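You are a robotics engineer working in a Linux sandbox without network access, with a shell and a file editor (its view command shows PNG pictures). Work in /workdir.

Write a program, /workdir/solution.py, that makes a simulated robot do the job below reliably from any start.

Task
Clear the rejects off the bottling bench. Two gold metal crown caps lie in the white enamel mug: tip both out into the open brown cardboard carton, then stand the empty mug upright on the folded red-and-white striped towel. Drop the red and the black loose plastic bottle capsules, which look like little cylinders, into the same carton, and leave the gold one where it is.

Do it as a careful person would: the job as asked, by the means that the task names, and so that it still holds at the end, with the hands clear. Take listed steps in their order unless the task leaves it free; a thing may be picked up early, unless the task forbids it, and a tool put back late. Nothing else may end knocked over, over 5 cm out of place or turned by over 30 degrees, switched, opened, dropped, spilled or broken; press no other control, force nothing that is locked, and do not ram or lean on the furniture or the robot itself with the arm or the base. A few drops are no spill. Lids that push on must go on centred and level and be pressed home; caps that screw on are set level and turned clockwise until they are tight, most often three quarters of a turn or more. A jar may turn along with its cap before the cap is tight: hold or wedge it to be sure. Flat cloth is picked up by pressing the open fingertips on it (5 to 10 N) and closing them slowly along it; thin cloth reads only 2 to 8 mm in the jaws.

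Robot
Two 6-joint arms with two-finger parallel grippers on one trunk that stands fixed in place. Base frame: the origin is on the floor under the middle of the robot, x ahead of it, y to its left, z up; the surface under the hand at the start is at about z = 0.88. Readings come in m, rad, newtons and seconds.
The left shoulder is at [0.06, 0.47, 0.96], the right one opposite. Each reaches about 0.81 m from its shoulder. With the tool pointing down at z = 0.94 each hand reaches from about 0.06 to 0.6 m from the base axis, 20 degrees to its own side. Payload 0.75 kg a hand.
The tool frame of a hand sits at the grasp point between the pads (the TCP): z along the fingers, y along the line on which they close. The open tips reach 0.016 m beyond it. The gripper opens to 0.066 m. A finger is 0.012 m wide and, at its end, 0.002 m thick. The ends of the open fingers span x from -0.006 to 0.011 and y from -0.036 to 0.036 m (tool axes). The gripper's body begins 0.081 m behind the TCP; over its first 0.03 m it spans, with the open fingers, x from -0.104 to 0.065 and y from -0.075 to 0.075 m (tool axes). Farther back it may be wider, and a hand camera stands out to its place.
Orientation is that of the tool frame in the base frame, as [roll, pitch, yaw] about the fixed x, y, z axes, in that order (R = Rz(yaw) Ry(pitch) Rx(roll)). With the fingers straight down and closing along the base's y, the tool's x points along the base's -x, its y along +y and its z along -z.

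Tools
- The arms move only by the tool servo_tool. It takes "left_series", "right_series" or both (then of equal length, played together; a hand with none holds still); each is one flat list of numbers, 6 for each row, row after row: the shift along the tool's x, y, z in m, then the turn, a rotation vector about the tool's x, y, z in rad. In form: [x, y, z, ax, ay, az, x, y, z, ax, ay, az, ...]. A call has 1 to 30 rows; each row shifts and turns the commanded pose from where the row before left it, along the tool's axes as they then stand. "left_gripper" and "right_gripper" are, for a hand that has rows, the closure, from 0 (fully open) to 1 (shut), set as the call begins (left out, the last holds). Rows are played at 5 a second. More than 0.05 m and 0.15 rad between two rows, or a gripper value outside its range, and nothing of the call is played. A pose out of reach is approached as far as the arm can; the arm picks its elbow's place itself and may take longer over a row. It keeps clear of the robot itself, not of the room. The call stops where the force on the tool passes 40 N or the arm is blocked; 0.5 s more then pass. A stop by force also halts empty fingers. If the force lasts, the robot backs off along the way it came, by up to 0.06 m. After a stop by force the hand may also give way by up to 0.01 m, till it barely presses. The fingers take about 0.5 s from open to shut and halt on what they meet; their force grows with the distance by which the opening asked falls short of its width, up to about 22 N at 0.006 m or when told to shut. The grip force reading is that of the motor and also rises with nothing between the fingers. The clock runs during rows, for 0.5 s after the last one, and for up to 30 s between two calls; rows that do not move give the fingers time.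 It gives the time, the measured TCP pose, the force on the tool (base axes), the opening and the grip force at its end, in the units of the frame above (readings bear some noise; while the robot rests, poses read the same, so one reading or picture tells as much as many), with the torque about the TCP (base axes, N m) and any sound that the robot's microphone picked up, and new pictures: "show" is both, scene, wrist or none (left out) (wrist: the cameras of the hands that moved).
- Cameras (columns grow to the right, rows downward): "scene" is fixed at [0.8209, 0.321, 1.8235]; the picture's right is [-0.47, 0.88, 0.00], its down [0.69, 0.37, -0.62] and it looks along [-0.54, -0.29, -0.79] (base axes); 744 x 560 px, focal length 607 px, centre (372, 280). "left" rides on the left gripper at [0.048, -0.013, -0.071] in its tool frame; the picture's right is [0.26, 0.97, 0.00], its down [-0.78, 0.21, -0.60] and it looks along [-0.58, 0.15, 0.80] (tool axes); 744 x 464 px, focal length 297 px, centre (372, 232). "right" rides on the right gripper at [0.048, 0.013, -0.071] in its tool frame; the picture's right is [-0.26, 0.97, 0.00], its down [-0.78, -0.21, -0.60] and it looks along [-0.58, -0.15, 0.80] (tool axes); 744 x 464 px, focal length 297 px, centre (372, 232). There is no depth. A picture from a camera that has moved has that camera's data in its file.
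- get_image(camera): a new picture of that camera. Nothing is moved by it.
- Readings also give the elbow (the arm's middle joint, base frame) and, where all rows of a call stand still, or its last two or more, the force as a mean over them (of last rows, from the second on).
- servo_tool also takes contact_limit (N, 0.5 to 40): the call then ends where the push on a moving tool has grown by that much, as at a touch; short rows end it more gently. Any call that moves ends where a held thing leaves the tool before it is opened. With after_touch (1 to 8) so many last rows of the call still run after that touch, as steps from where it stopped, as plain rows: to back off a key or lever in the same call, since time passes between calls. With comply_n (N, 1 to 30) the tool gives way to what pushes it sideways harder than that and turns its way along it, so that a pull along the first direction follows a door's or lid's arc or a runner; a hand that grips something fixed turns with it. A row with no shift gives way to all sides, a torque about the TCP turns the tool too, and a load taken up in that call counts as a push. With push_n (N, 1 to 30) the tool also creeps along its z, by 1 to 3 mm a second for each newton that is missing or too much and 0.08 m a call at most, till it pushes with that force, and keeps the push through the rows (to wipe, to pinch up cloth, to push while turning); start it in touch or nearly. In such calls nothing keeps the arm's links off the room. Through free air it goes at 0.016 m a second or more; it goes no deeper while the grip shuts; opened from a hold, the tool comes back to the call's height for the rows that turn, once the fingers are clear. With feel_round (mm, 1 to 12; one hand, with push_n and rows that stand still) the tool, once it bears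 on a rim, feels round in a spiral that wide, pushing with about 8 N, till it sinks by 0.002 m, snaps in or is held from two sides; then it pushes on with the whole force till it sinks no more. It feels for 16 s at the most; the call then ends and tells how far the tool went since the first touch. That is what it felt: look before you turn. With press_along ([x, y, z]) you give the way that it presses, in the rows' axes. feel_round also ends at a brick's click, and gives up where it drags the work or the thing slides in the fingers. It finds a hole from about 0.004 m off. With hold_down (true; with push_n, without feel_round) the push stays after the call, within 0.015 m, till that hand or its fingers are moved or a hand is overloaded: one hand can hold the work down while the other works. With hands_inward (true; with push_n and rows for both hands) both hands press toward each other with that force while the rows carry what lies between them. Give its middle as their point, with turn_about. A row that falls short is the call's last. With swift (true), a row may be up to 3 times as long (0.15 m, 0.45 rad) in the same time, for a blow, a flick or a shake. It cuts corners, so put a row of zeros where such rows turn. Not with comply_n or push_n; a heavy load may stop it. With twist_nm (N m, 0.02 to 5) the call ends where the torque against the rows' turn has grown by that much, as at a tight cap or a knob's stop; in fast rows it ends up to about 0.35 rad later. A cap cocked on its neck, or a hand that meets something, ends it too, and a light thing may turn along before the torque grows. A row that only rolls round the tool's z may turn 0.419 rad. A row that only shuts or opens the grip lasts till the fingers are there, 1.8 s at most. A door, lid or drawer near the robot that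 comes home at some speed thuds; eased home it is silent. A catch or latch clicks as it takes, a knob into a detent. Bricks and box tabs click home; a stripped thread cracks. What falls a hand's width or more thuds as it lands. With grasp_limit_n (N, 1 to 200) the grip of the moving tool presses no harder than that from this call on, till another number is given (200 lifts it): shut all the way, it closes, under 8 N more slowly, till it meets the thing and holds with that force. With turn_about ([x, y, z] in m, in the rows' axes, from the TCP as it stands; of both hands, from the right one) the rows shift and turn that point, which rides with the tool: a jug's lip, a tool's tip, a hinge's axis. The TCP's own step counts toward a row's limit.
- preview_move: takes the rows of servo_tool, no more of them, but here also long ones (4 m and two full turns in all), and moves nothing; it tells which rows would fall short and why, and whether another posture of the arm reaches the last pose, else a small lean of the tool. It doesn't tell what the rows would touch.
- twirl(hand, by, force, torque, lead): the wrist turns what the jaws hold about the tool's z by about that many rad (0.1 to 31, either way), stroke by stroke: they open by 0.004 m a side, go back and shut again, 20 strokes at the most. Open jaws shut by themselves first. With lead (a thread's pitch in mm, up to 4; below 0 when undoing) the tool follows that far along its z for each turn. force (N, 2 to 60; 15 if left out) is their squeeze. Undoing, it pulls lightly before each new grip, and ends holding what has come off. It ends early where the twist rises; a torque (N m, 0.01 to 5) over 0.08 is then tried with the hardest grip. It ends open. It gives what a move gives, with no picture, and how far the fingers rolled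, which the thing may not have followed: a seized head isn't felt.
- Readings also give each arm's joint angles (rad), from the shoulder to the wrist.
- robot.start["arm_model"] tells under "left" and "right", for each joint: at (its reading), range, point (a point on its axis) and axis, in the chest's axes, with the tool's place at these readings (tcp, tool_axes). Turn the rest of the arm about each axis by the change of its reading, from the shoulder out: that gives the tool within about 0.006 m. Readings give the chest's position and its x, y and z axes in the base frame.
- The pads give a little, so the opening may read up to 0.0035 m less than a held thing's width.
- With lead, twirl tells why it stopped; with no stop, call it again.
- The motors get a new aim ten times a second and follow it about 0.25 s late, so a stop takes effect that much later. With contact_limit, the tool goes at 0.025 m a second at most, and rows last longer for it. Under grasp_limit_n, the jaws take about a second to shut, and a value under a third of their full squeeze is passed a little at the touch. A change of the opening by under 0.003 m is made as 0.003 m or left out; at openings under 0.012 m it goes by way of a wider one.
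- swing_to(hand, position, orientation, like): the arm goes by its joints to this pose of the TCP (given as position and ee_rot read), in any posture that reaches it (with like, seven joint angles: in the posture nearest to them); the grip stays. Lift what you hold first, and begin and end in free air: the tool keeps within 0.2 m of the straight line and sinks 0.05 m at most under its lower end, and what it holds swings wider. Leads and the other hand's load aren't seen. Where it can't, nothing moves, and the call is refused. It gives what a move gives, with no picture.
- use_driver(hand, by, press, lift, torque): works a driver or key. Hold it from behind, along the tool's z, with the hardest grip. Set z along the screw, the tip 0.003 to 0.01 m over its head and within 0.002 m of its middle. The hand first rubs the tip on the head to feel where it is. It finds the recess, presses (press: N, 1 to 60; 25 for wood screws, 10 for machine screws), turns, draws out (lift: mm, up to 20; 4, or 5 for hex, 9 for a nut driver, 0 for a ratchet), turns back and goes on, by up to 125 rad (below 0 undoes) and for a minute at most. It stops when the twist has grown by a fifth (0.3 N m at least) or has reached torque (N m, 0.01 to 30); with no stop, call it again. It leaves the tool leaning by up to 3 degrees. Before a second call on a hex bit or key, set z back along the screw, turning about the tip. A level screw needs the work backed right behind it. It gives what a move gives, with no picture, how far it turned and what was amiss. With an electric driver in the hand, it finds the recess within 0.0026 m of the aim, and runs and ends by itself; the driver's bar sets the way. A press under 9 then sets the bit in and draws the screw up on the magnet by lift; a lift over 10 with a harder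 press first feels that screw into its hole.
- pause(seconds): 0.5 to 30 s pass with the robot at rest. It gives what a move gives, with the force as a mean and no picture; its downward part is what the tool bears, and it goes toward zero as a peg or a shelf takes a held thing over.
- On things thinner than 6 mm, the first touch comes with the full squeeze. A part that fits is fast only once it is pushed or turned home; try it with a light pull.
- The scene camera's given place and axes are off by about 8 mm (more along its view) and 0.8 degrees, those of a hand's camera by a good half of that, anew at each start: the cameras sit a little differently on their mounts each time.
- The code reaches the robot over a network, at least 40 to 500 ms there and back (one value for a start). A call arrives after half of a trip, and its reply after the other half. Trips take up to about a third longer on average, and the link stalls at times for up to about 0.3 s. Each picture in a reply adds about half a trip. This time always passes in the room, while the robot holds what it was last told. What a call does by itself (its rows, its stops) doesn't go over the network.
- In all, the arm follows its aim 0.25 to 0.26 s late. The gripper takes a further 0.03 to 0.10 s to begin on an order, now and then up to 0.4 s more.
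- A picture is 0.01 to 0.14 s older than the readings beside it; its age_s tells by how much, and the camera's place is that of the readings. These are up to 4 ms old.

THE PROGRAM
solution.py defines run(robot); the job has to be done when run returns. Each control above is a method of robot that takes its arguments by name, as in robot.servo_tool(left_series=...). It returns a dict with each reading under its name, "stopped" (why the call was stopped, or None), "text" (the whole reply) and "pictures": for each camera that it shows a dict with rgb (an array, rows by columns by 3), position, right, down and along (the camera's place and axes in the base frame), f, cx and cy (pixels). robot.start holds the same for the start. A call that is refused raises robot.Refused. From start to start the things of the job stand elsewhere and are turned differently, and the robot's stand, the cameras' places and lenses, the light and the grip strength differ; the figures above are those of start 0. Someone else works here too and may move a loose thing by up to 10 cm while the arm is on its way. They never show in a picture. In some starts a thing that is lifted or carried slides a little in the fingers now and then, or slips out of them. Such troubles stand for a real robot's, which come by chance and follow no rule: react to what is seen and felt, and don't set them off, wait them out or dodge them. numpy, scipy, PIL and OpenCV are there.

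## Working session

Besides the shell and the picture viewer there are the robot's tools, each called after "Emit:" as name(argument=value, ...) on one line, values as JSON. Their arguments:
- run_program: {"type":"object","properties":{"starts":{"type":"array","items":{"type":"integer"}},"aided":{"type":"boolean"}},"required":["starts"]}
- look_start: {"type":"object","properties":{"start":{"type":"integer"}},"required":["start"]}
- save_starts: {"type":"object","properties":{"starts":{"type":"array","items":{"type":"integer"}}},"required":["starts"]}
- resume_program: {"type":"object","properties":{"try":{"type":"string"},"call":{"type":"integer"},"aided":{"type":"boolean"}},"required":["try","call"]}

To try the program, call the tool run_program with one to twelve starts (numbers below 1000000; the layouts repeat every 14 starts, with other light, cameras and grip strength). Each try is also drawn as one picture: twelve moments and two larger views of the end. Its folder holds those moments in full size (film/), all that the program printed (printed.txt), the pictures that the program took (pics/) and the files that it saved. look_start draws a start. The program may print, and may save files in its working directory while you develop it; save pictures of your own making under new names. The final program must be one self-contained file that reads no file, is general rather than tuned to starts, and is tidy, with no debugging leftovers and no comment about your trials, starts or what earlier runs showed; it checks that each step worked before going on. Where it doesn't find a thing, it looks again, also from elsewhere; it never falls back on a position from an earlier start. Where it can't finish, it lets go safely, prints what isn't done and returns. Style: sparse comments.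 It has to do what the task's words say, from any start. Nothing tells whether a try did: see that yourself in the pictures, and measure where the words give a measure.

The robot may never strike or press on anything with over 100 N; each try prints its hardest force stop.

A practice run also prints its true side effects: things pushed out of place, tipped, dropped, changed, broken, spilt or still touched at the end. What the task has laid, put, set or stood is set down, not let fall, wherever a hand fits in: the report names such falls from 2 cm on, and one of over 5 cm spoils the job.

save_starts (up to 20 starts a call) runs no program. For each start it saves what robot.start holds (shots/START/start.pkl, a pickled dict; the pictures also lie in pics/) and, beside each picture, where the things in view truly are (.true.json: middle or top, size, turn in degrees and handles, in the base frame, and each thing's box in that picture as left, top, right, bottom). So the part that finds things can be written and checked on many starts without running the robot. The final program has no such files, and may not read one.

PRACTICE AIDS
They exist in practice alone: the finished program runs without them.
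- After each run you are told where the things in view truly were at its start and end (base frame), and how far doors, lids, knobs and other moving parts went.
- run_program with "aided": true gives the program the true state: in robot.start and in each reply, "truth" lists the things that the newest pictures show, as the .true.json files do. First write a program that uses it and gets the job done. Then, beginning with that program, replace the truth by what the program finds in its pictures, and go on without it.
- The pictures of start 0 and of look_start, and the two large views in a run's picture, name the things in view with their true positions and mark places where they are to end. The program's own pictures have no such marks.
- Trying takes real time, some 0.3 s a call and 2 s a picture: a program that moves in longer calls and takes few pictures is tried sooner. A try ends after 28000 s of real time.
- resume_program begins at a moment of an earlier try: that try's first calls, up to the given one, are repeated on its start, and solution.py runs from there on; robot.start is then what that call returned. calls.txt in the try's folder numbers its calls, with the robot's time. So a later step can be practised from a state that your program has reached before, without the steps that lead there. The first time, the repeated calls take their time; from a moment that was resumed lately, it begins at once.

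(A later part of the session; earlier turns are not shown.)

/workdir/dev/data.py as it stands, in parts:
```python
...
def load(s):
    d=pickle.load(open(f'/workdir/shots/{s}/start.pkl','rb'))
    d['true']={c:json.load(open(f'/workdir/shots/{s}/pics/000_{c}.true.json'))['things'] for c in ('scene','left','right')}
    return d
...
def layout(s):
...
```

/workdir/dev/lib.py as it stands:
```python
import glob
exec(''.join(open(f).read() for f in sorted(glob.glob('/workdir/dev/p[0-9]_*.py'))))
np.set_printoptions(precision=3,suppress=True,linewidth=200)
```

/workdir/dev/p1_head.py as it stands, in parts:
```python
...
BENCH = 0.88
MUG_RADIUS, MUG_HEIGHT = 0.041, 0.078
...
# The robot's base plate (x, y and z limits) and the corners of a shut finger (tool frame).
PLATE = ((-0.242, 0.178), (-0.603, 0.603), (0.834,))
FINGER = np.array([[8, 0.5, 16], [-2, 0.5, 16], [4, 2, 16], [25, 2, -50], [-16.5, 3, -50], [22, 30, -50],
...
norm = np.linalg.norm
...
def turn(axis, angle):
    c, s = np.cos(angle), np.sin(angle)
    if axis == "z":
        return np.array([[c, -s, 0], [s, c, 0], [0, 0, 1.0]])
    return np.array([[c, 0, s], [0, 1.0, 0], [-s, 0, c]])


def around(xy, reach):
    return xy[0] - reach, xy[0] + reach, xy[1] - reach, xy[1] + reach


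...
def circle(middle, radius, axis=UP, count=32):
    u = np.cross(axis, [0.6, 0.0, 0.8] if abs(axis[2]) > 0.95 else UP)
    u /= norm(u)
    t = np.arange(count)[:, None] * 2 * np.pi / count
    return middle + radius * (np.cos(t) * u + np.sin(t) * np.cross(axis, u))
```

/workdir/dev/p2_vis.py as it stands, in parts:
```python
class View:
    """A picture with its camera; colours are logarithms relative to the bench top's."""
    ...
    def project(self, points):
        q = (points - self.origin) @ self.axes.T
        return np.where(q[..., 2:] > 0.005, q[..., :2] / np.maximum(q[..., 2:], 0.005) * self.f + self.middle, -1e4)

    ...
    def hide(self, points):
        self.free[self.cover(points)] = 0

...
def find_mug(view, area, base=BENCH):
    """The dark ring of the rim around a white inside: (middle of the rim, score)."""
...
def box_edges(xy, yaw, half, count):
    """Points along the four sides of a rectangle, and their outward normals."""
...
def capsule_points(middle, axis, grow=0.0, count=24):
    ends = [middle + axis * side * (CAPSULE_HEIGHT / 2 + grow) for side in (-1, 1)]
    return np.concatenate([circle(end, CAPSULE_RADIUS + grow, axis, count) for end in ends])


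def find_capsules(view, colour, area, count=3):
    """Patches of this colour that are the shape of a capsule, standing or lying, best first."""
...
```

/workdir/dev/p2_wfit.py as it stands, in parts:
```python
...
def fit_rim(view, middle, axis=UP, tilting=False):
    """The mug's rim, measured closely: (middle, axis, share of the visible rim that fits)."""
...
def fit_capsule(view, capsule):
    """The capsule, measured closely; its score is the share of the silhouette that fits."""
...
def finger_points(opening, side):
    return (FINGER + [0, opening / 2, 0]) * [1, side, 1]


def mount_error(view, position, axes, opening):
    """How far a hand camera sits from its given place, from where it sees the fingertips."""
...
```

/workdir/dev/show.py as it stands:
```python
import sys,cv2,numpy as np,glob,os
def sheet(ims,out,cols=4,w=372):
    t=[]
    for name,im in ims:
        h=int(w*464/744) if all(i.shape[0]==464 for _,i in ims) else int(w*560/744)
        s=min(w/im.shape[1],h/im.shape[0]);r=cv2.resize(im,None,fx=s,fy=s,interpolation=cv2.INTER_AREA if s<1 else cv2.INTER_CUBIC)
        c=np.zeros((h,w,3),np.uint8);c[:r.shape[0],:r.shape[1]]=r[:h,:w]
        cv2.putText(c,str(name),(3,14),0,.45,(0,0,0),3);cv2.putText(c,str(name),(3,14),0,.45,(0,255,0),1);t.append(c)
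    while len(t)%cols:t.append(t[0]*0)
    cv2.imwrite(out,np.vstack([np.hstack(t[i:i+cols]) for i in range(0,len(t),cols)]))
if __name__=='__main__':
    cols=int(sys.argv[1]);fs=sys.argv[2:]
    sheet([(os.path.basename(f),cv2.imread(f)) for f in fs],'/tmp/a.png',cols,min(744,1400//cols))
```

```bash
cd /workdir; cat runs/003_start4/printed.txt | cut -c1-260; ls runs/003_start4/pics | tr '\n' ' '
```

```text
over t 3.4 err [-1.8  0.8  0.1] rot [-0.2 -0.1 -0.2] F [-19.5, -18.0, -14.6] open 0.066 0.1 q [ 0.69 -0.    1.95 -0.34] []
moved [0. 0. 0.]
d1 t 5.1 err [  1.4   3.4 -16.8] rot [-1.7  1.5  0.1] F [19.6, 18.8, 7.9] open 0.066 0.0 q [ 1.01 -0.    1.7  -0.35] []
d2 t 6.3 err [ -1.5   1.3 -17.4] rot [-1.7  1.5  0.2] F [18.1, 17.0, 4.6] open 0.066 0.1 q [ 1.19 -0.    1.54 -0.35] []
d2 settle t 7.2 err [ -1.1   0.2 -20.9] rot [-1.8  1.5  0.3] F [-0.5, 0.0, -8.9] open 0.066 0.1 q [ 1.15 -0.    1.58 -0.35] []
d2 settle t 8.2 err [ -0.3  -0.7 -20.1] rot [-1.6  1.4  0.1] F [-1.1, -2.3, -9.0] open 0.066 0.0 q [ 1.14 -0.    1.6  -0.35] []
d3 t 9.8 err [ 1.4  0.5 -3.2] rot [-1.   0.3  0.2] F [6.9, 6.4, 5.2] open 0.046 0.0 q [ 1.26 -0.01  1.45 -0.35] []
d3 settle t 10.8 err [ 1.4  0.  -2.5] rot [-0.9  0.2  0. ] F [6.8, 5.8, 5.0] open 0.046 0.1 q [ 1.32 -0.01  1.39 -0.35] []
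d3 settle t 11.8 err [ 1.3 -0.4 -2. ] rot [-0.9  0.2  0. ] F [6.0, 5.6, 4.3] open 0.046 0.1 q [ 1.32 -0.01  1.39 -0.35] []
grip t 13.6 err [ 1.  -0.2 -2.2] rot [-0.9  0.3 -0.1] F [2.0, 2.0, 3.4] open 0.003 32.9 q [ 1.32 -0.01  1.39 -0.35] []
lift t 15.8 err [  9.    8.8 -18.2] rot [ 1.1 -1.6  0. ] F [-10.4, -9.0, -19.5] open 0.0027 33.5 q [ 0.27 -0.    2.15 -0.35] ['right hand out of reach, approached as far as the arm can: row 7 (row 7: joint 5 at its end (1 is at the shoulder); short by 0.012 m 
c50 t 20.2 err [  3.9   8.2 -41.3] rot [-3.2  0.8  0.1] F [12.9, 24.6, 11.1] open 0.0027 32.9 q [ 0.94 -0.01  1.02  0.78] []
c95 t 22.9 err [ -2.1   0.4 -16.5] rot [-1.2  0.   0.1] F [-0.5, -0.1, 5.3] open 0.0027 32.8 q [ 1.51  0.   -0.28  0.77] []
[[0.4, 0.134, 1.131], [0.385, 0.155, 1.138]] [([0.366, 0.128, 1.141], 100)]
c105 t 24.3 err [ -2.5   1.2 -15.9] rot [-1.  -0.   0.2] F [-0.2, 1.9, 5.2] open 0.0027 32.9 q [ 1.56 -0.   -0.55  0.78] []
[[0.381, 0.121, 1.128], [0.37, 0.129, 1.133]] [([0.365, 0.135, 1.148], 110)]
c110 t 25.5 err [ -1.6   1.6 -15.1] rot [-1.  -0.3  0.2] F [-0.4, 2.4, 6.4] open 0.0027 32.8 q [ 1.56 -0.01 -0.68  0.78] ['heard: thud']
[] [([0.365, 0.139, 1.153], 115)]
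c115 t 26.8 err [ -1.3   0.6 -16.3] rot [-1. -0. -0.] F [0.6, -1.0, 4.1] open 0.0027 32.8 q [ 1.56 -0.   -0.8   0.78] []
[[0.327, 0.081, 0.892], [0.318, 0.06, 0.887]] [([0.365, 0.14, 1.155], 120)]
c120 t 28.0 err [ -1.5   1.3 -22.3] rot [-1.7 -0.   0.1] F [-8.4, -14.7, 0.3] open 0.0027 33.2 q [ 1.55 -0.01 -0.92  0.78] []
[[0.327, 0.081, 0.892], [0.318, 0.06, 0.887]] [([0.365, 0.143, 1.153], 124)]
c125 t 29.2 err [ -1.6   1.1 -21.8] rot [-1.7 -0.   0.2] F [-9.0, -14.5, 0.4] open 0.0027 33.0 q [ 1.52 -0.01 -1.03  0.78] []
[[0.327, 0.081, 0.892], [0.318, 0.06, 0.887]] [([0.364, 0.145, 1.158], 129)]
c135 t 30.6 err [ -0.8   1.8 -22. ] rot [-1.6  0.2 -0. ] F [-7.9, -15.8, 1.8] open 0.0025 33.1 q [ 1.43 -0.01 -1.22  0.78] []
[[0.327, 0.081, 0.892], [0.318, 0.06, 0.887]] [([0.363, 0.149, 1.164], 137)]
c50 t 34.3 err [ -0.4   0.2 -20.7] rot [-0.8 -0.2 -0.2] F [-8.4, -18.8, -13.3] open 0.0025 33.3 q [ 0.97 -0.01  0.99  0.79] []
back t 38.6 err [ -1.6   1.  -14.5] rot [-0.3 -0.4 -0. ] F [-16.4, -15.8, -15.2] open 0.0025 32.6 q [ 0.42 -0.01  2.12 -0.35] []
tow t 41.1 err [  2.4   2.2 -25.3] rot [-0.5  1.6  0.3] F [18.1, 4.5, 6.6] open 0.0025 33.1 q [ 1.38 -0.    1.71 -0.35] []
tow2 t 42.8 err [ 1.8 -0.4 -8.2] rot [-0.1 -0.3  0. ] F [2.7, 0.9, 5.1] open 0.0025 32.9 q [ 1.73 -0.    1.33 -0.35] []
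tow2 settle t 43.7 err [  0.6  -1.1 -15.7] rot [-0.1  0.6 -0.1] F [-9.4, -2.3, -8.0] open 0.0025 32.7 q [ 1.73 -0.    1.35 -0.35] []
tow2 settle t 44.7 err [ -0.   -1.9 -18.4] rot [-0.3  0.8 -0.2] F [-8.0, -2.2, -8.6] open 0.0025 33.0 q [ 1.72 -0.    1.36 -0.35] []
dn t 46.0 err [  1.3  -1.6 -14.1] rot [-0.1  0.4 -0.1] F [3.3, 0.7, 3.0] open 0.0025 33.2 q [ 1.72 -0.    1.36 -0.35] []
0.026600000000000068 [4.76, 1.02, 2.65] [([0.436, -0.434, 0.959], 3)]
dn t 47.2 err [  1.2  -1.4 -12.4] rot [-0.1  0.2 -0.1] F [5.3, 1.3, 4.5] open 0.0025 32.7 q [ 1.73 -0.    1.34 -0.35] []
0.023299999999999987 [4.7, 0.83, 4.4] [([0.436, -0.434, 0.955], 3)]
dn t 48.4 err [  0.7  -1.6 -13. ] rot [-0.   0.1 -0.1] F [4.2, 0.1, 5.3] open 0.0025 33.2 q [ 1.75 -0.    1.32 -0.35] []
0.01770000000000005 [3.71, 0.63, 5.13] [([0.435, -0.434, 0.95], 3)]
dn t 49.6 err [ -0.   -1.3 -11.4] rot [-0.  -0.1 -0.1] F [2.2, -1.0, 5.3] open 0.0025 32.5 q [ 1.76 -0.    1.31 -0.35] []
0.01429999999999998 [2.74, -0.25, 5.03] [([0.435, -0.434, 0.946], 3)]
dn t 50.8 err [ -0.1  -1.3 -10.1] rot [ 0.  -0.2 -0.1] F [1.4, -0.8, 5.4] open 0.0025 32.8 q [ 1.77 -0.    1.29 -0.35] []
0.010600000000000054 [1.99, -0.38, 5.61] [([0.435, -0.433, 0.942], 3)]
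dn t 52.0 err [ 0.8 -1.  -9.6] rot [ 0.  -0.2 -0.1] F [1.7, 0.0, 4.5] open 0.0025 33.3 q [ 1.78 -0.    1.28 -0.35] []
0.006099999999999994 [1.4, -0.12, 5.48] [([0.435, -0.433, 0.938], 3)]
dn t 53.2 err [ 2.1 -0.2 -6.1] rot [ 0.2 -0.8 -0.2] F [5.6, 2.4, 16.3] open 0.0025 33.0 q [ 1.78 -0.    1.26 -0.35] []
0.0046000000000000485 [6.31, 1.76, 16.58] [([0.436, -0.432, 0.937], 3)]
dn t 54.4 err [ 3.5  0.7 -1.5] rot [ 0.3 -1.4 -0.1] F [8.7, 3.1, 22.5] open 0.0025 32.4 q [ 1.78 -0.    1.25 -0.35] []
0.0041999999999999815 [8.33, 2.58, 22.22] [([0.437, -0.432, 0.938], 2)]
dn t 55.6 err [4.2 1.1 2.8] rot [ 0.4 -2.  -0.1] F [6.8, 2.6, 27.5] open 0.0025 33.4 q [ 1.79 -0.    1.23 -0.35] []
0.0035000000000000586 [7.22, 2.97, 28.66] [([0.437, -0.432, 0.938], 2)]
dn t 56.8 err [4.5 1.5 7.4] rot [ 0.4 -2.6 -0.1] F [7.3, 1.3, 33.4] open 0.0025 32.8 q [ 1.8  -0.    1.22 -0.35] []
0.0030999999999999917 [6.62, 1.89, 33.89] [([0.437, -0.431, 0.938], 3)]
open t 58.4 err [ 0.1  0.2 -9.5] rot [ 0.  -0.4 -0. ] F [1.8, 0.5, 5.7] open 0.0395 0.0 q [ 1.82 -0.    1.21 -0.35] []
up t 59.6 err [ -0.   -0.4 -25.7] rot [-0.4  1.5 -0.2] F [2.4, 0.5, -7.6] open 0.0395 0.0 q [ 1.64 -0.    1.45 -0.35] []
up2 t 60.9 err [  2.2  -0.3 -22.6] rot [-0.3  0.8 -0.3] F [-5.7, -1.4, -7.9] open 0.066 0.1 q [ 1.37 -0.    1.72 -0.35] []
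l up t 61.7 err [ 1.5 -0.2 -0.2] rot [-0.1  0.6  0.3] F [7.4, 1.2, 9.6] open 0.066 0.0 q [1.61 0.   1.88 0.  ] []
cover t 64.7 err [-1.   1.9  1.2] rot [ 0.2 -0.4  0.2] F [0.0, 2.1, 5.0] open 0.066 0.2 q [ 1.83 -0.01  1.31  0.  ] []
cd1 t 66.5 err [-0.4  1.5  0.8] rot [ 0.2 -0.4  0.1] F [-0.1, -0.9, 7.1] open 0.066 0.1 q [ 2.01 -0.01  1.01  0.  ] []
cd2 t 67.8 err [ 1.5 -0.7  2.2] rot [ 0.2 -0.5  0.3] F [1.4, 0.5, 7.3] open 0.066 0.0 q [ 2.06 -0.01  0.84  0.01] []
cd2 settle t 68.7 err [ 1.2 -0.4  0.9] rot [ 0.3 -0.3  0.3] F [0.8, -2.0, 6.4] open 0.066 0.1 q [ 2.07 -0.01  0.83  0.01] []
cd2 settle t 69.7 err [ 0.9 -0.1 -0.5] rot [ 0.3 -0.3  0.3] F [0.3, 0.9, 0.3] open 0.066 0.1 q [ 2.07 -0.01  0.83  0.01] []
cd3 t 71.3 err [-0.8  0.6  3.2] rot [ 0.2 -0.3  0. ] F [-0.1, -1.7, 6.9] open 0.066 0.2 q [ 2.11 -0.01  0.67  0.01] []
cd3 settle t 72.3 err [-2.8  1.5  2.1] rot [0.4 0.  0. ] F [-5.3, 2.5, 5.1] open 0.066 0.0 q [ 2.11 -0.01  0.67  0.01] []
cd3 settle t 73.2 err [-3.7  2.7 -0.9] rot [0.5 0.1 0.1] F [-9.3, 5.6, 0.2] open 0.066 0.1 q [ 2.1  -0.01  0.67  0.01] []
cgrip t 77.3 err [-1.5  1.2  0. ] rot [ 0.3 -0.2 -0.2] F [-0.7, -0.4, 4.0] open 0.0318 8.0 q [ 2.1  -0.01  0.66  0.  ] []
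clift t 79.3 err [  2.8  -1.5 -11.8] rot [1.2 1.2 0.1] F [2.9, -0.8, -7.5] open 0.0318 8.8 q [ 1.84 -0.01  1.3   0.  ] []
ccar t 81.5 err [-1.7  3.1 -1.3] rot [1.3 0.3 0.2] F [-8.1, 12.2, -5.6] open 0.0318 8.4 q [ 1.44 -0.01  1.02  0.  ] []
ccar2 t 82.7 err [-1.1  0.4  5.1] rot [ 0.5 -0.4 -0. ] F [0.3, -0.6, 5.8] open 0.0318 8.1 q [ 1.66 -0.02  0.76  0.01] []
cdrop t 85.0 err [-1.5  0.5  4. ] rot [ 0.4 -0.1 -0.1] F [-0.7, 0.0, 0.9] open 0.0597 0.1 q [ 1.66 -0.01  0.75  0.01] ['heard: thud']
cup t 86.6 err [-0.4  0.7 -4.1] rot [ 0.7 -0.3  0.1] F [-9.3, 12.4, -9.5] open 0.0658 0.1 q [ 1.25 -0.02  1.17  0.  ] []
cback t 89.6 err [ 5.7 -1.8 -1.6] rot [ 0.4  0.  -0.3] F [9.6, -4.6, 7.1] open 0.0658 0.1 q [ 1.8  -0.    1.52 -0.  ] []
l up t 90.4 err [ 5.6 -0.7 -1.8] rot [ 0.3  0.1 -0.1] F [9.7, -4.2, 7.1] open 0.0658 0.0 q [ 1.8  -0.    1.52 -0.  ] []
cover t 92.4 err [-2.6 -0.2 -1.4] rot [ 0.3  0.1 -0.3] F [-12.1, 0.1, -6.4] open 0.0658 0.1 q [ 1.68 -0.    1.3  -0.  ] []
cd1 t 94.2 err [-1.9  1.3  3.9] rot [ 0.2 -0.5 -0.4] F [0.2, 0.5, 6.7] open 0.0658 0.1 q [ 1.83 -0.    1.02 -0.01] []
cd2 t 95.4 err [-0.8  0.3  2.5] rot [ 0.1 -0.5 -0.2] F [0.8, 0.7, 7.1] open 0.0658 0.2 q [ 1.88 -0.    0.86 -0.  ] []
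cd2 settle t 96.4 err [-0.9  0.5  2.7] rot [ 0.2 -0.4 -0.3] F [0.8, 0.6, 7.0] open 0.0658 0.0 q [ 1.88 -0.    0.86 -0.  ] []
cd2 settle t 97.4 err [-0.8  0.6  2.2] rot [ 0.2 -0.3 -0.2] F [-5.2, 0.8, 3.0] open 0.0658 0.2 q [ 1.88 -0.    0.86 -0.  ] []
cd3 t 99.0 err [0.4 0.1 4.4] rot [ 0.1 -0.5 -0.3] F [0.5, -0.1, 6.7] open 0.0658 0.0 q [ 1.9  -0.    0.72 -0.  ] []
cd3 settle t 100.0 err [ 0.1 -0.2  3.2] rot [ 0.2 -0.4 -0.3] F [2.6, 0.1, 7.0] open 0.0658 0.1 q [ 1.91 -0.    0.71 -0.  ] []
cd3 settle t 100.9 err [-0.3 -0.5  1.8] rot [ 0.3 -0.4 -0.3] F [-3.6, -0.8, 0.9] open 0.0658 0.1 q [ 1.91 -0.    0.71 -0.  ] []
cgrip t 105.0 err [-0.9 -0.3  1.4] rot [ 0.  -0.1 -0.1] F [-2.7, -1.1, 3.4] open 0.0318 7.7 q [ 1.91  0.    0.71 -0.  ] []
clift t 107.5 err [ 0.5  0.  -8.5] rot [ 0.4  1.5 -0.1] F [9.2, 1.4, -0.3] open 0.0315 8.7 q [ 1.67 -0.    1.3   0.  ] []
ccar t 110.7 err [-2.1  6.2 -3.6] rot [1.  0.2 0.2] F [-7.9, 10.7, -5.3] open 0.0315 8.4 q [ 1.46 -0.01  1.    0.  ] []
ccar2 t 111.9 err [ 0.1 -0.5  1.7] rot [ 0.4 -0.4 -0.3] F [0.1, -1.8, 6.3] open 0.0315 8.6 q [ 1.66 -0.01  0.74  0.  ] []
cdrop t 114.2 err [-0.4 -0.8  1. ] rot [ 0.2 -0.3 -0.2] F [0.5, -2.0, 0.8] open 0.0595 0.0 q [ 1.67 -0.01  0.74  0.  ] []
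cup t 115.9 err [ 0.4  1.5 -4.4] rot [ 0.9 -0.1  0.3] F [-8.4, 11.4, -10.7] open 0.0655 0.1 q [ 1.25 -0.01  1.18  0.  ] []
cback t 118.9 err [ 4.9 -2.8 -1.6] rot [ 0.4  0.2 -0.3] F [9.5, -4.3, 6.7] open 0.0655 0.2 q [ 1.8  -0.    1.52  0.  ] []
000_left.json 000_left.png 000_right.json 000_right.png 000_scene.json 000_scene.png 001_right.json 001_right.png 001_scene.json 001_scene.png 002_right.json 002_right.png 005_right.json 005_right.png 009_right.json 009_right.png 010_right.json 010_right.png 011_right.json 011_right.png 011_scene.json 011_scene.png 012_right.json 012_right.png 012_scene.json 012_scene.png 013_right.json 013_right.png 013_scene.json 013_scene.png 014_right.json 014_right.png 015_right.json 015_right.png 016_right.json 016_right.png 016_scene.json 016_scene.png 017_right.json 017_right.png 018_right.json 018_right.png 019_right.json 019_right.png 019_scene.json 019_scene.png 021_right.json 021_right.png 021_scene.json 021_scene.png 022_right.json 022_right.png 022_scene.json 022_scene.png 025_right.json 025_right.png 025_scene.json 025_scene.png 026_right.json 026_right.png 027_right.json 027_right.png 028_right.json 028_right.png 029_right.json 029_right.png 030_right.json 030_right.png 032_right.json 032_right.png 033_right.json 033_right.png 034_right.json 034_right.png 035_right.json 035_right.png 036_right.json 036_right.png 038_right.json 038_right.png 039_right.json 039_right.png 040_right.json 040_right.png 040_scene.json 040_scene.png 042_left.json 042_left.png 042_scene.json 042_scene.png 043_left.json 043_left.png 046_left.json 046_left.png 050_left.json 050_left.png 051_left.json 051_left.png 053_left.json 053_left.png 054_left.json 054_left.png 054_scene.json 054_scene.png 055_left.json 055_left.png 056_left.json 056_left.png 057_left.json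 057_left.png 057_scene.json 057_scene.png 060_left.json 060_left.png 060_scene.json 060_scene.png 061_left.json 061_left.png 064_left.json 064_left.png 068_left.json 068_left.png 069_left.json 069_left.png 071_left.json 071_left.png 072_left.json 072_left.png 072_scene.json 072_scene.png 073_left.json 073_left.png 074_left.json 074_left.png 075_left.json 075_left.png 075_scene.json 075_scene.png 
```

View /workdir/runs/003_start4/film.png

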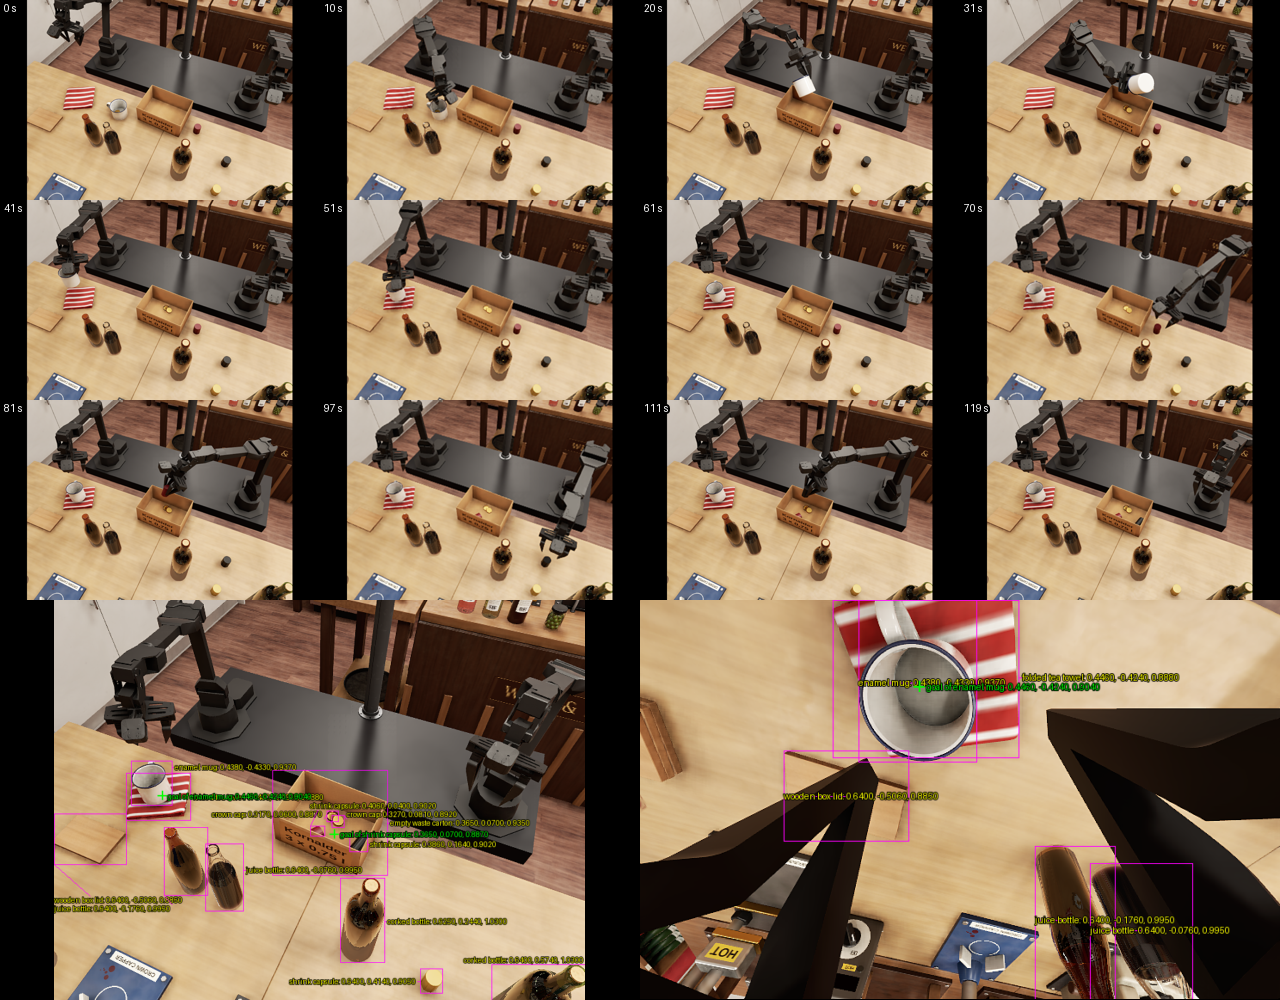

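```bash
cd /workdir/runs/003_start4/pics; python3 /workdir/dev/show.py 3 001_right.png 002_right.png 005_right.png 009_right.png 010_right.png 011_right.png 013_right.png 022_right.png 025_right.png 042_left.png 043_left.png 046_left.png 050_left.png 051_left.png 054_left.png
```

```text
(no output)
```

View /tmp/a.png

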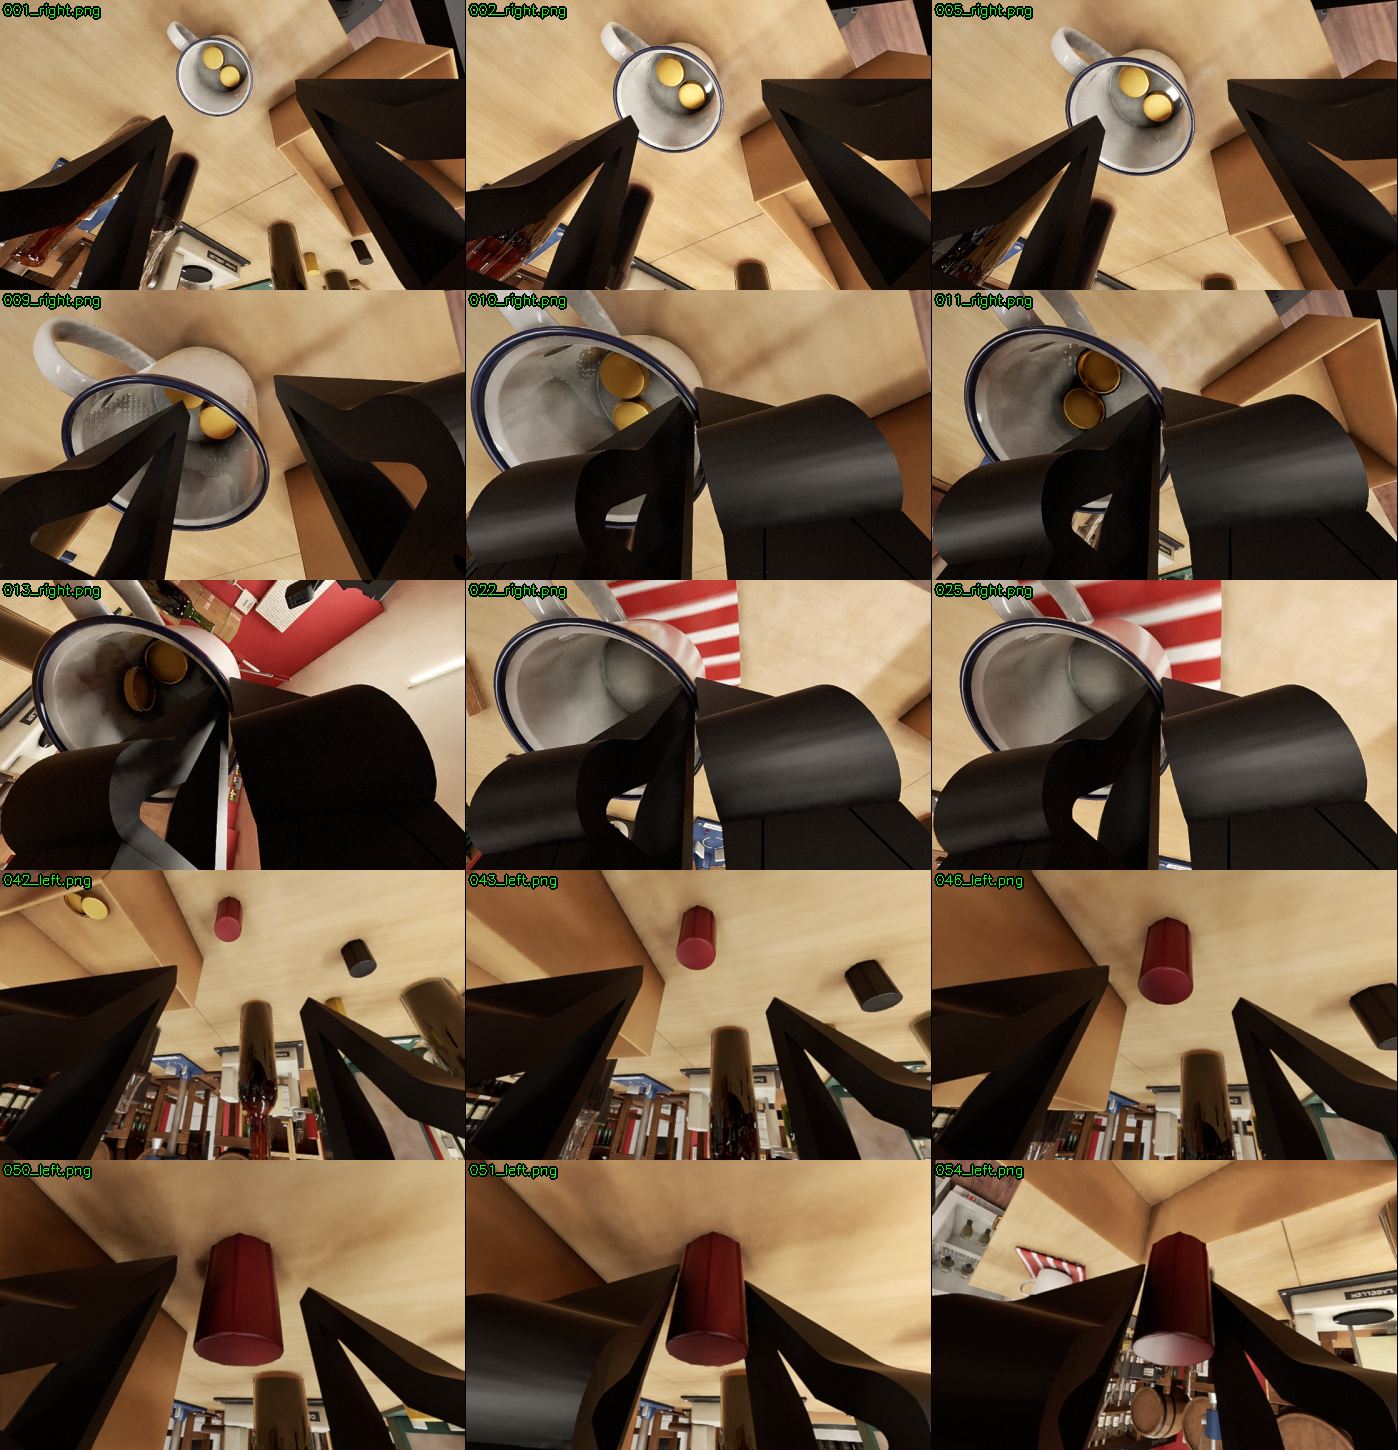

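```bash
cd /workdir; sed -i 's/PLATE = ((-0.242, 0.178), (-0.603, 0.603), (0.834,))/PLATE = ((-0.240, 0.176), (-0.601, 0.601), (0.834,))/' dev/p1_head.py
cat > dev/t_close.py <<'E'
import sys,time,pickle;sys.path.insert(0,'/workdir/dev')
from lib import *;from data import *;from show import sheet
np.set_printoptions(precision=1)
def tool(o,side): return np.array(o[side+'_position']),Rotation.from_euler('xyz',o[side+'_ee_rot']).as_matrix(),o[side+'_opening']
ims=[]
for run in sys.argv[1:]:
  for tag,side,cp,cR,o in pickle.load(open(f'/workdir/runs/{run}/log.pkl','rb')):
    if side not in o['pictures']: continue
    pic=o['pictures'][side];p,R,op=tool(o,side);v=View(pic)
    e=mount_error(v,p,R,op) if op>.04 else None
    out=f'{tag:12s} op {op:.3f} mount {None if e is None else e*1000}'
    if e is not None: last=e
    v=View(pic,R@last if 'last' in dir() else 0)
    for s in (-1,1): v.hide(p+finger_points(op,s)@R.T)
    im=pic['rgb'][...,::-1].copy()
    im[v.free<.5]=im[v.free<.5]//2+np.array([60,0,0],np.uint8)
    if side=='right' and tag.split()[0] in('over','d1','d2','d3','up','up2','open'):
        T=[t for t in o['truth'] if t['name']=='enamel mug'][0];c=np.array(T['centre'])
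        t0=time.time();m,sc=find_mug(v,around(c,.13),BENCH+.017*(tag[0]in'u'))
        if m is not None:
            m2,ax,sh=fit_rim(v,m)
            out+=f' mug {(m-c)*1000} {sc:.2f} fit {(m2-c)*1000} {sh:.2f} {time.time()-t0:.2f}s'
            for q in v.project(circle(m2,MUG_RADIUS)): cv2.circle(im,tuple(np.int32(q)),2,(0,255,0),-1)
        ims.append((tag,im))
    if side=='left' and tag.split()[0] in('cover','cd1','cd2','cd3'):
        caps=np.array([t['centre'] for t in o['truth'] if t['name']=='shrink capsule'])
        c=caps[norm(caps-p,axis=1).argmin()]
        for col in('red','black'):
          for k in find_capsules(v,col,around(c,.13))[:2]:
            k2=fit_capsule(v,k)
            out+=f'\n     {col} {(k.middle-c)*1000} {k.axis} {k.score:.2f} fit {(k2.middle-c)*1000} {k2.score:.2f}'
            for q in v.project(capsule_points(k2.middle,k2.axis)): cv2.circle(im,tuple(np.int32(q)),1,(0,255,0),-1)
        ims.append((tag,im))
    print(out)
sheet(ims,'/tmp/a.png',3,480)
E
python3 dev/t_close.py 003_start4 | grep -v 'None$'
```

```text
start        op 0.066 mount [-5.3 -0.4  0.3]
over         op 0.066 mount [-6.1  0.2  0.6] mug [-12.  22.  54.] 0.86 fit [-9.7 23.  51.5] 0.88 0.07s
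d1           op 0.066 mount [-5.8  0.3  0.6] mug [-12.  18.  54.] 0.88 fit [-8.5 19.6 46.6] 0.92 0.06s
d2 settle    op 0.066 mount [-5.6  0.5  0.4] mug [-10.  18.  46.] 0.85 fit [-7.6 17.7 45.6] 0.98 0.07s
d3 settle    op 0.046 mount None mug [-8. 16. 46.] 0.71 fit [-6.3 14.4 43.7] 0.88 0.07s
open         op 0.040 mount None mug [16. 14. 37.] 0.58 fit [ 5.6  8.8 41.7] 0.77 0.10s
up           op 0.040 mount None mug [ 8. 16. 38.] 0.82 fit [ 7.4 15.3 40.8] 0.90 0.07s
up2          op 0.066 mount [-5.3  0.1  0.6] mug [ 8. 22. 46.] 0.91 fit [ 7.6 20.2 46.7] 0.86 0.06s
     red [ 4.9 -5.4  0. ] [0. 0. 1.] 0.92 fit [ 3.6 -4.6  1.9] 1.00
cd1          op 0.066 mount [-2.4 -5.1  4.8]
     red [-1.  -4.3  0. ] [0. 0. 1.] 0.94 fit [ 0.1 -4.9 -1.5] 0.98
     black [ 10.1 -77.4   0. ] [0. 0. 1.] 0.00 fit [  34.9 -119.4  -39.5] 0.26
cd2 settle   op 0.066 mount [-2.  -5.4  3.7]
     red [ 0.2 -3.1  0. ] [0. 0. 1.] 0.97 fit [ 0.2 -3.   0.2] 0.98
     black [-26.8 -74.3  -7.5] [1. 0. 0.] 0.00 fit [-32.5 -73.5   2.4] 0.42
cd3 settle   op 0.066 mount [-1.8 -5.1  4. ]
     red [-1.4 -2.1  0. ] [0. 0. 1.] 0.87 fit [ 0.5 -1.   1.2] 0.89
     red [-43.1 -42.9   0. ] [0. 0. 1.] 0.00 fit [-39.  -38.5   2.7] 0.09
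     black [-47.6 -77.3  -7.5] [-1.   0.3  0. ] 0.00 fit [-47.6 -77.4  -7.5] 0.52
     black [ -7.9 -29.    0. ] [0. 0. 1.] 0.00 fit [ 10.3 -44.3  -9.9] 0.12
cdrop        op 0.060 mount [-2.2 -5.   4.5]
cup          op 0.066 mount [-2.1 -5.4  4.5]
     black [ 1.1 -6.4  0. ] [0. 0. 1.] 0.84 fit [ 3.3 -5.8 -3.7] 0.99
     black [152.9 138.6   0. ] [0. 0. 1.] 0.00 fit [ 35.7  81.9 103.1] 0.58
cd1          op 0.066 mount [-1.6 -5.   4. ]
     black [ 0.9 -2.7  0. ] [0. 0. 1.] 0.90 fit [ 1.7 -2.  -1.4] 0.93
     black [158.6 133.6   0. ] [0. 0. 1.] 0.00 fit [ 94.2 103.7  39.8] 0.68
cd2 settle   op 0.066 mount [-1.7 -4.8  4.4]
     black [ 1.3 -0.2  0. ] [0. 0. 1.] 0.93 fit [ 1.4 -0.2 -0.7] 0.92
     black [177.4 152.8   0. ] [0. 0. 1.] 0.00 fit [121.3 116.6  19.9] 0.62
cd3 settle   op 0.066 mount [-1.8 -5.3  4.2]
     black [0.8 0.6 0. ] [0. 0. 1.] 0.06 fit [0.3 0.8 0.4] 0.97
     black [231.1 173.1   0. ] [0. 0. 1.] 0.01 fit [209.3 166.1   1.2] 0.52
cdrop        op 0.059 mount [-2.4 -5.1  5.2]
cup          op 0.066 mount [-2.2 -4.7  4. ]
```

View /tmp/a.png

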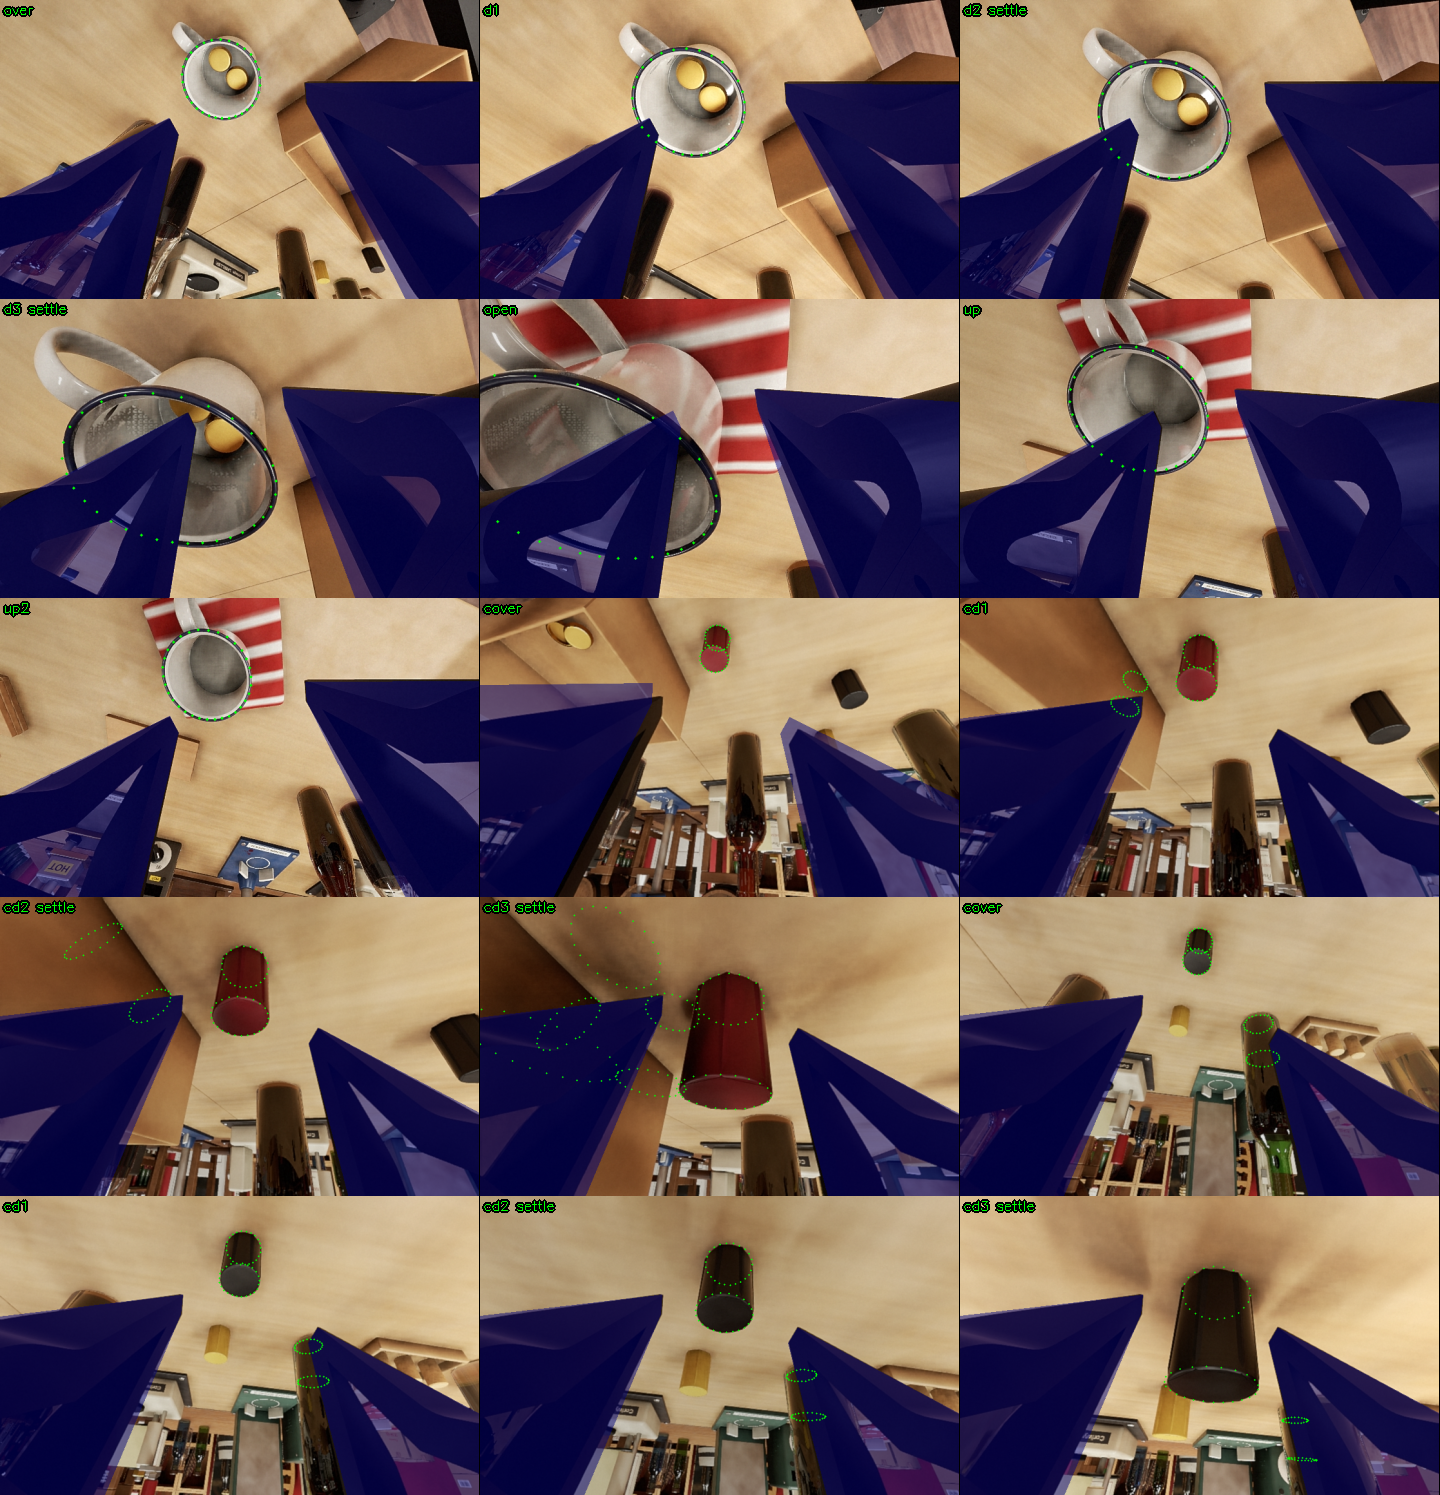

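```bash
cd /workdir; cat > /tmp/l.py <<'E'
import sys;sys.path.insert(0,'/workdir/dev')
from lib import *;from data import *
import matplotlib
E
python3 /tmp/l.py 2>&1 | tail -1
cat > dev/t_lay.py <<'E'
import sys;sys.path.insert(0,'/workdir/dev')
from lib import *;from data import *;from show import sheet
ims=[]
for s in range(14):
    im=np.full((560,744,3),255,np.uint8)
    P=lambda p:(int(372-p[1]*480),int(540-p[0]*600*.8))
    m=np.array(get(s,'enamel mug')[0]['centre'][:2])+[0,.016]
    for t in layout(s):
        c=np.array(t['centre']);sz=np.array(t['size'])
        if c[2]<.87 or not 0.1<c[0]<1.1: continue
        pts=box_edges(c[:2],rad(t.get('yaw',0)),sz[:2]/2,2)[0]
        R=turn('z',rad(t.get('yaw',0)))[:2,:2]
        pts=c[:2]+(np.array([[1,1],[1,-1],[-1,-1],[-1,1]])*sz[:2]/2)@R.T
        cv2.polylines(im,[np.array([P(q) for q in pts])],True,(0,0,0) if sz[2]>.1 else (0,0,255),2)
    for y in(.47,-.47): cv2.circle(im,P((.06,y)),int(.555*480),(255,0,0),1)
    C=get(s,'empty waste carton')[0];T=get(s,'folded tea towel')[0]
    print(s,'mug',m,'d',round(norm(m-[.06,-.47]),3),'carton',C['centre'][:2],C['yaw'],round(norm(np.array(C['centre'][:2])-[.06,-.47]),3),'towel',T['centre'][:2],sorted(c['centre'][:2] for c in get(s,'shrink capsule'))[:2])
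    ims.append((s,im))
sheet(ims,'/tmp/a.png',4,372)
for t in layout(0): print(t)
E
python3 dev/t_lay.py
```

```text
ModuleNotFoundError: No module named 'matplotlib'
0 mug [ 0.339 -0.149] d 0.425 carton [0.338, 0.059] -177.0 0.598 towel [0.328, -0.448] [[0.277, 0.397], [0.444, 0.337]]
1 mug [ 0.4   -0.158] d 0.461 carton [0.354, 0.087] 173.0 0.63 towel [0.36, -0.433] [[0.371, 0.227], [0.496, 0.37]]
2 mug [ 0.383 -0.149] d 0.455 carton [0.394, 0.025] 176.0 0.597 towel [0.39, -0.468] [[0.352, 0.327], [0.417, 0.249]]
3 mug [ 0.4   -0.167] d 0.455 carton [0.52, 0.069] 168.0 0.709 towel [0.346, -0.461] [[0.378, 0.236], [0.41, 0.321]]
4 mug [ 0.45  -0.155] d 0.501 carton [0.365, 0.07] 86.0 0.62 towel [0.446, -0.424] [[0.387, 0.257], [0.5, 0.428]]
5 mug [ 0.512 -0.199] d 0.527 carton [0.445, 0.067] -19.0 0.661 towel [0.485, -0.454] [[0.508, 0.335], [0.542, 0.257]]
6 mug [ 0.458 -0.099] d 0.544 carton [0.372, 0.158] 135.0 0.701 towel [0.399, -0.411] [[0.421, 0.415], [0.473, 0.349]]
7 mug [ 0.349 -0.149] d 0.432 carton [0.329, 0.086] 80.0 0.618 towel [0.341, -0.502] [[0.338, 0.419], [0.387, 0.309]]
8 mug [ 0.4   -0.226] d 0.418 carton [0.361, 0.012] 95.0 0.568 towel [0.366, -0.46] [[0.367, 0.238], [0.445, 0.197]]
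9 mug [ 0.45  -0.255] d 0.445 carton [0.428, -0.042] 83.0 0.564 towel [0.452, -0.556] [[0.475, 0.28], [0.535, 0.266]]
10 mug [ 0.37  -0.199] d 0.412 carton [0.364, -0.02] 179.0 0.543 towel [0.343, -0.542] [[0.342, 0.35], [0.424, 0.24]]Traceback (most recent call last):
  File "/workdir/dev/t_lay.py", line 9, in <module>
    c=np.array(t['centre']);sz=np.array(t['size'])
                                        ~^^^^^^^^
KeyError: 'size'
```

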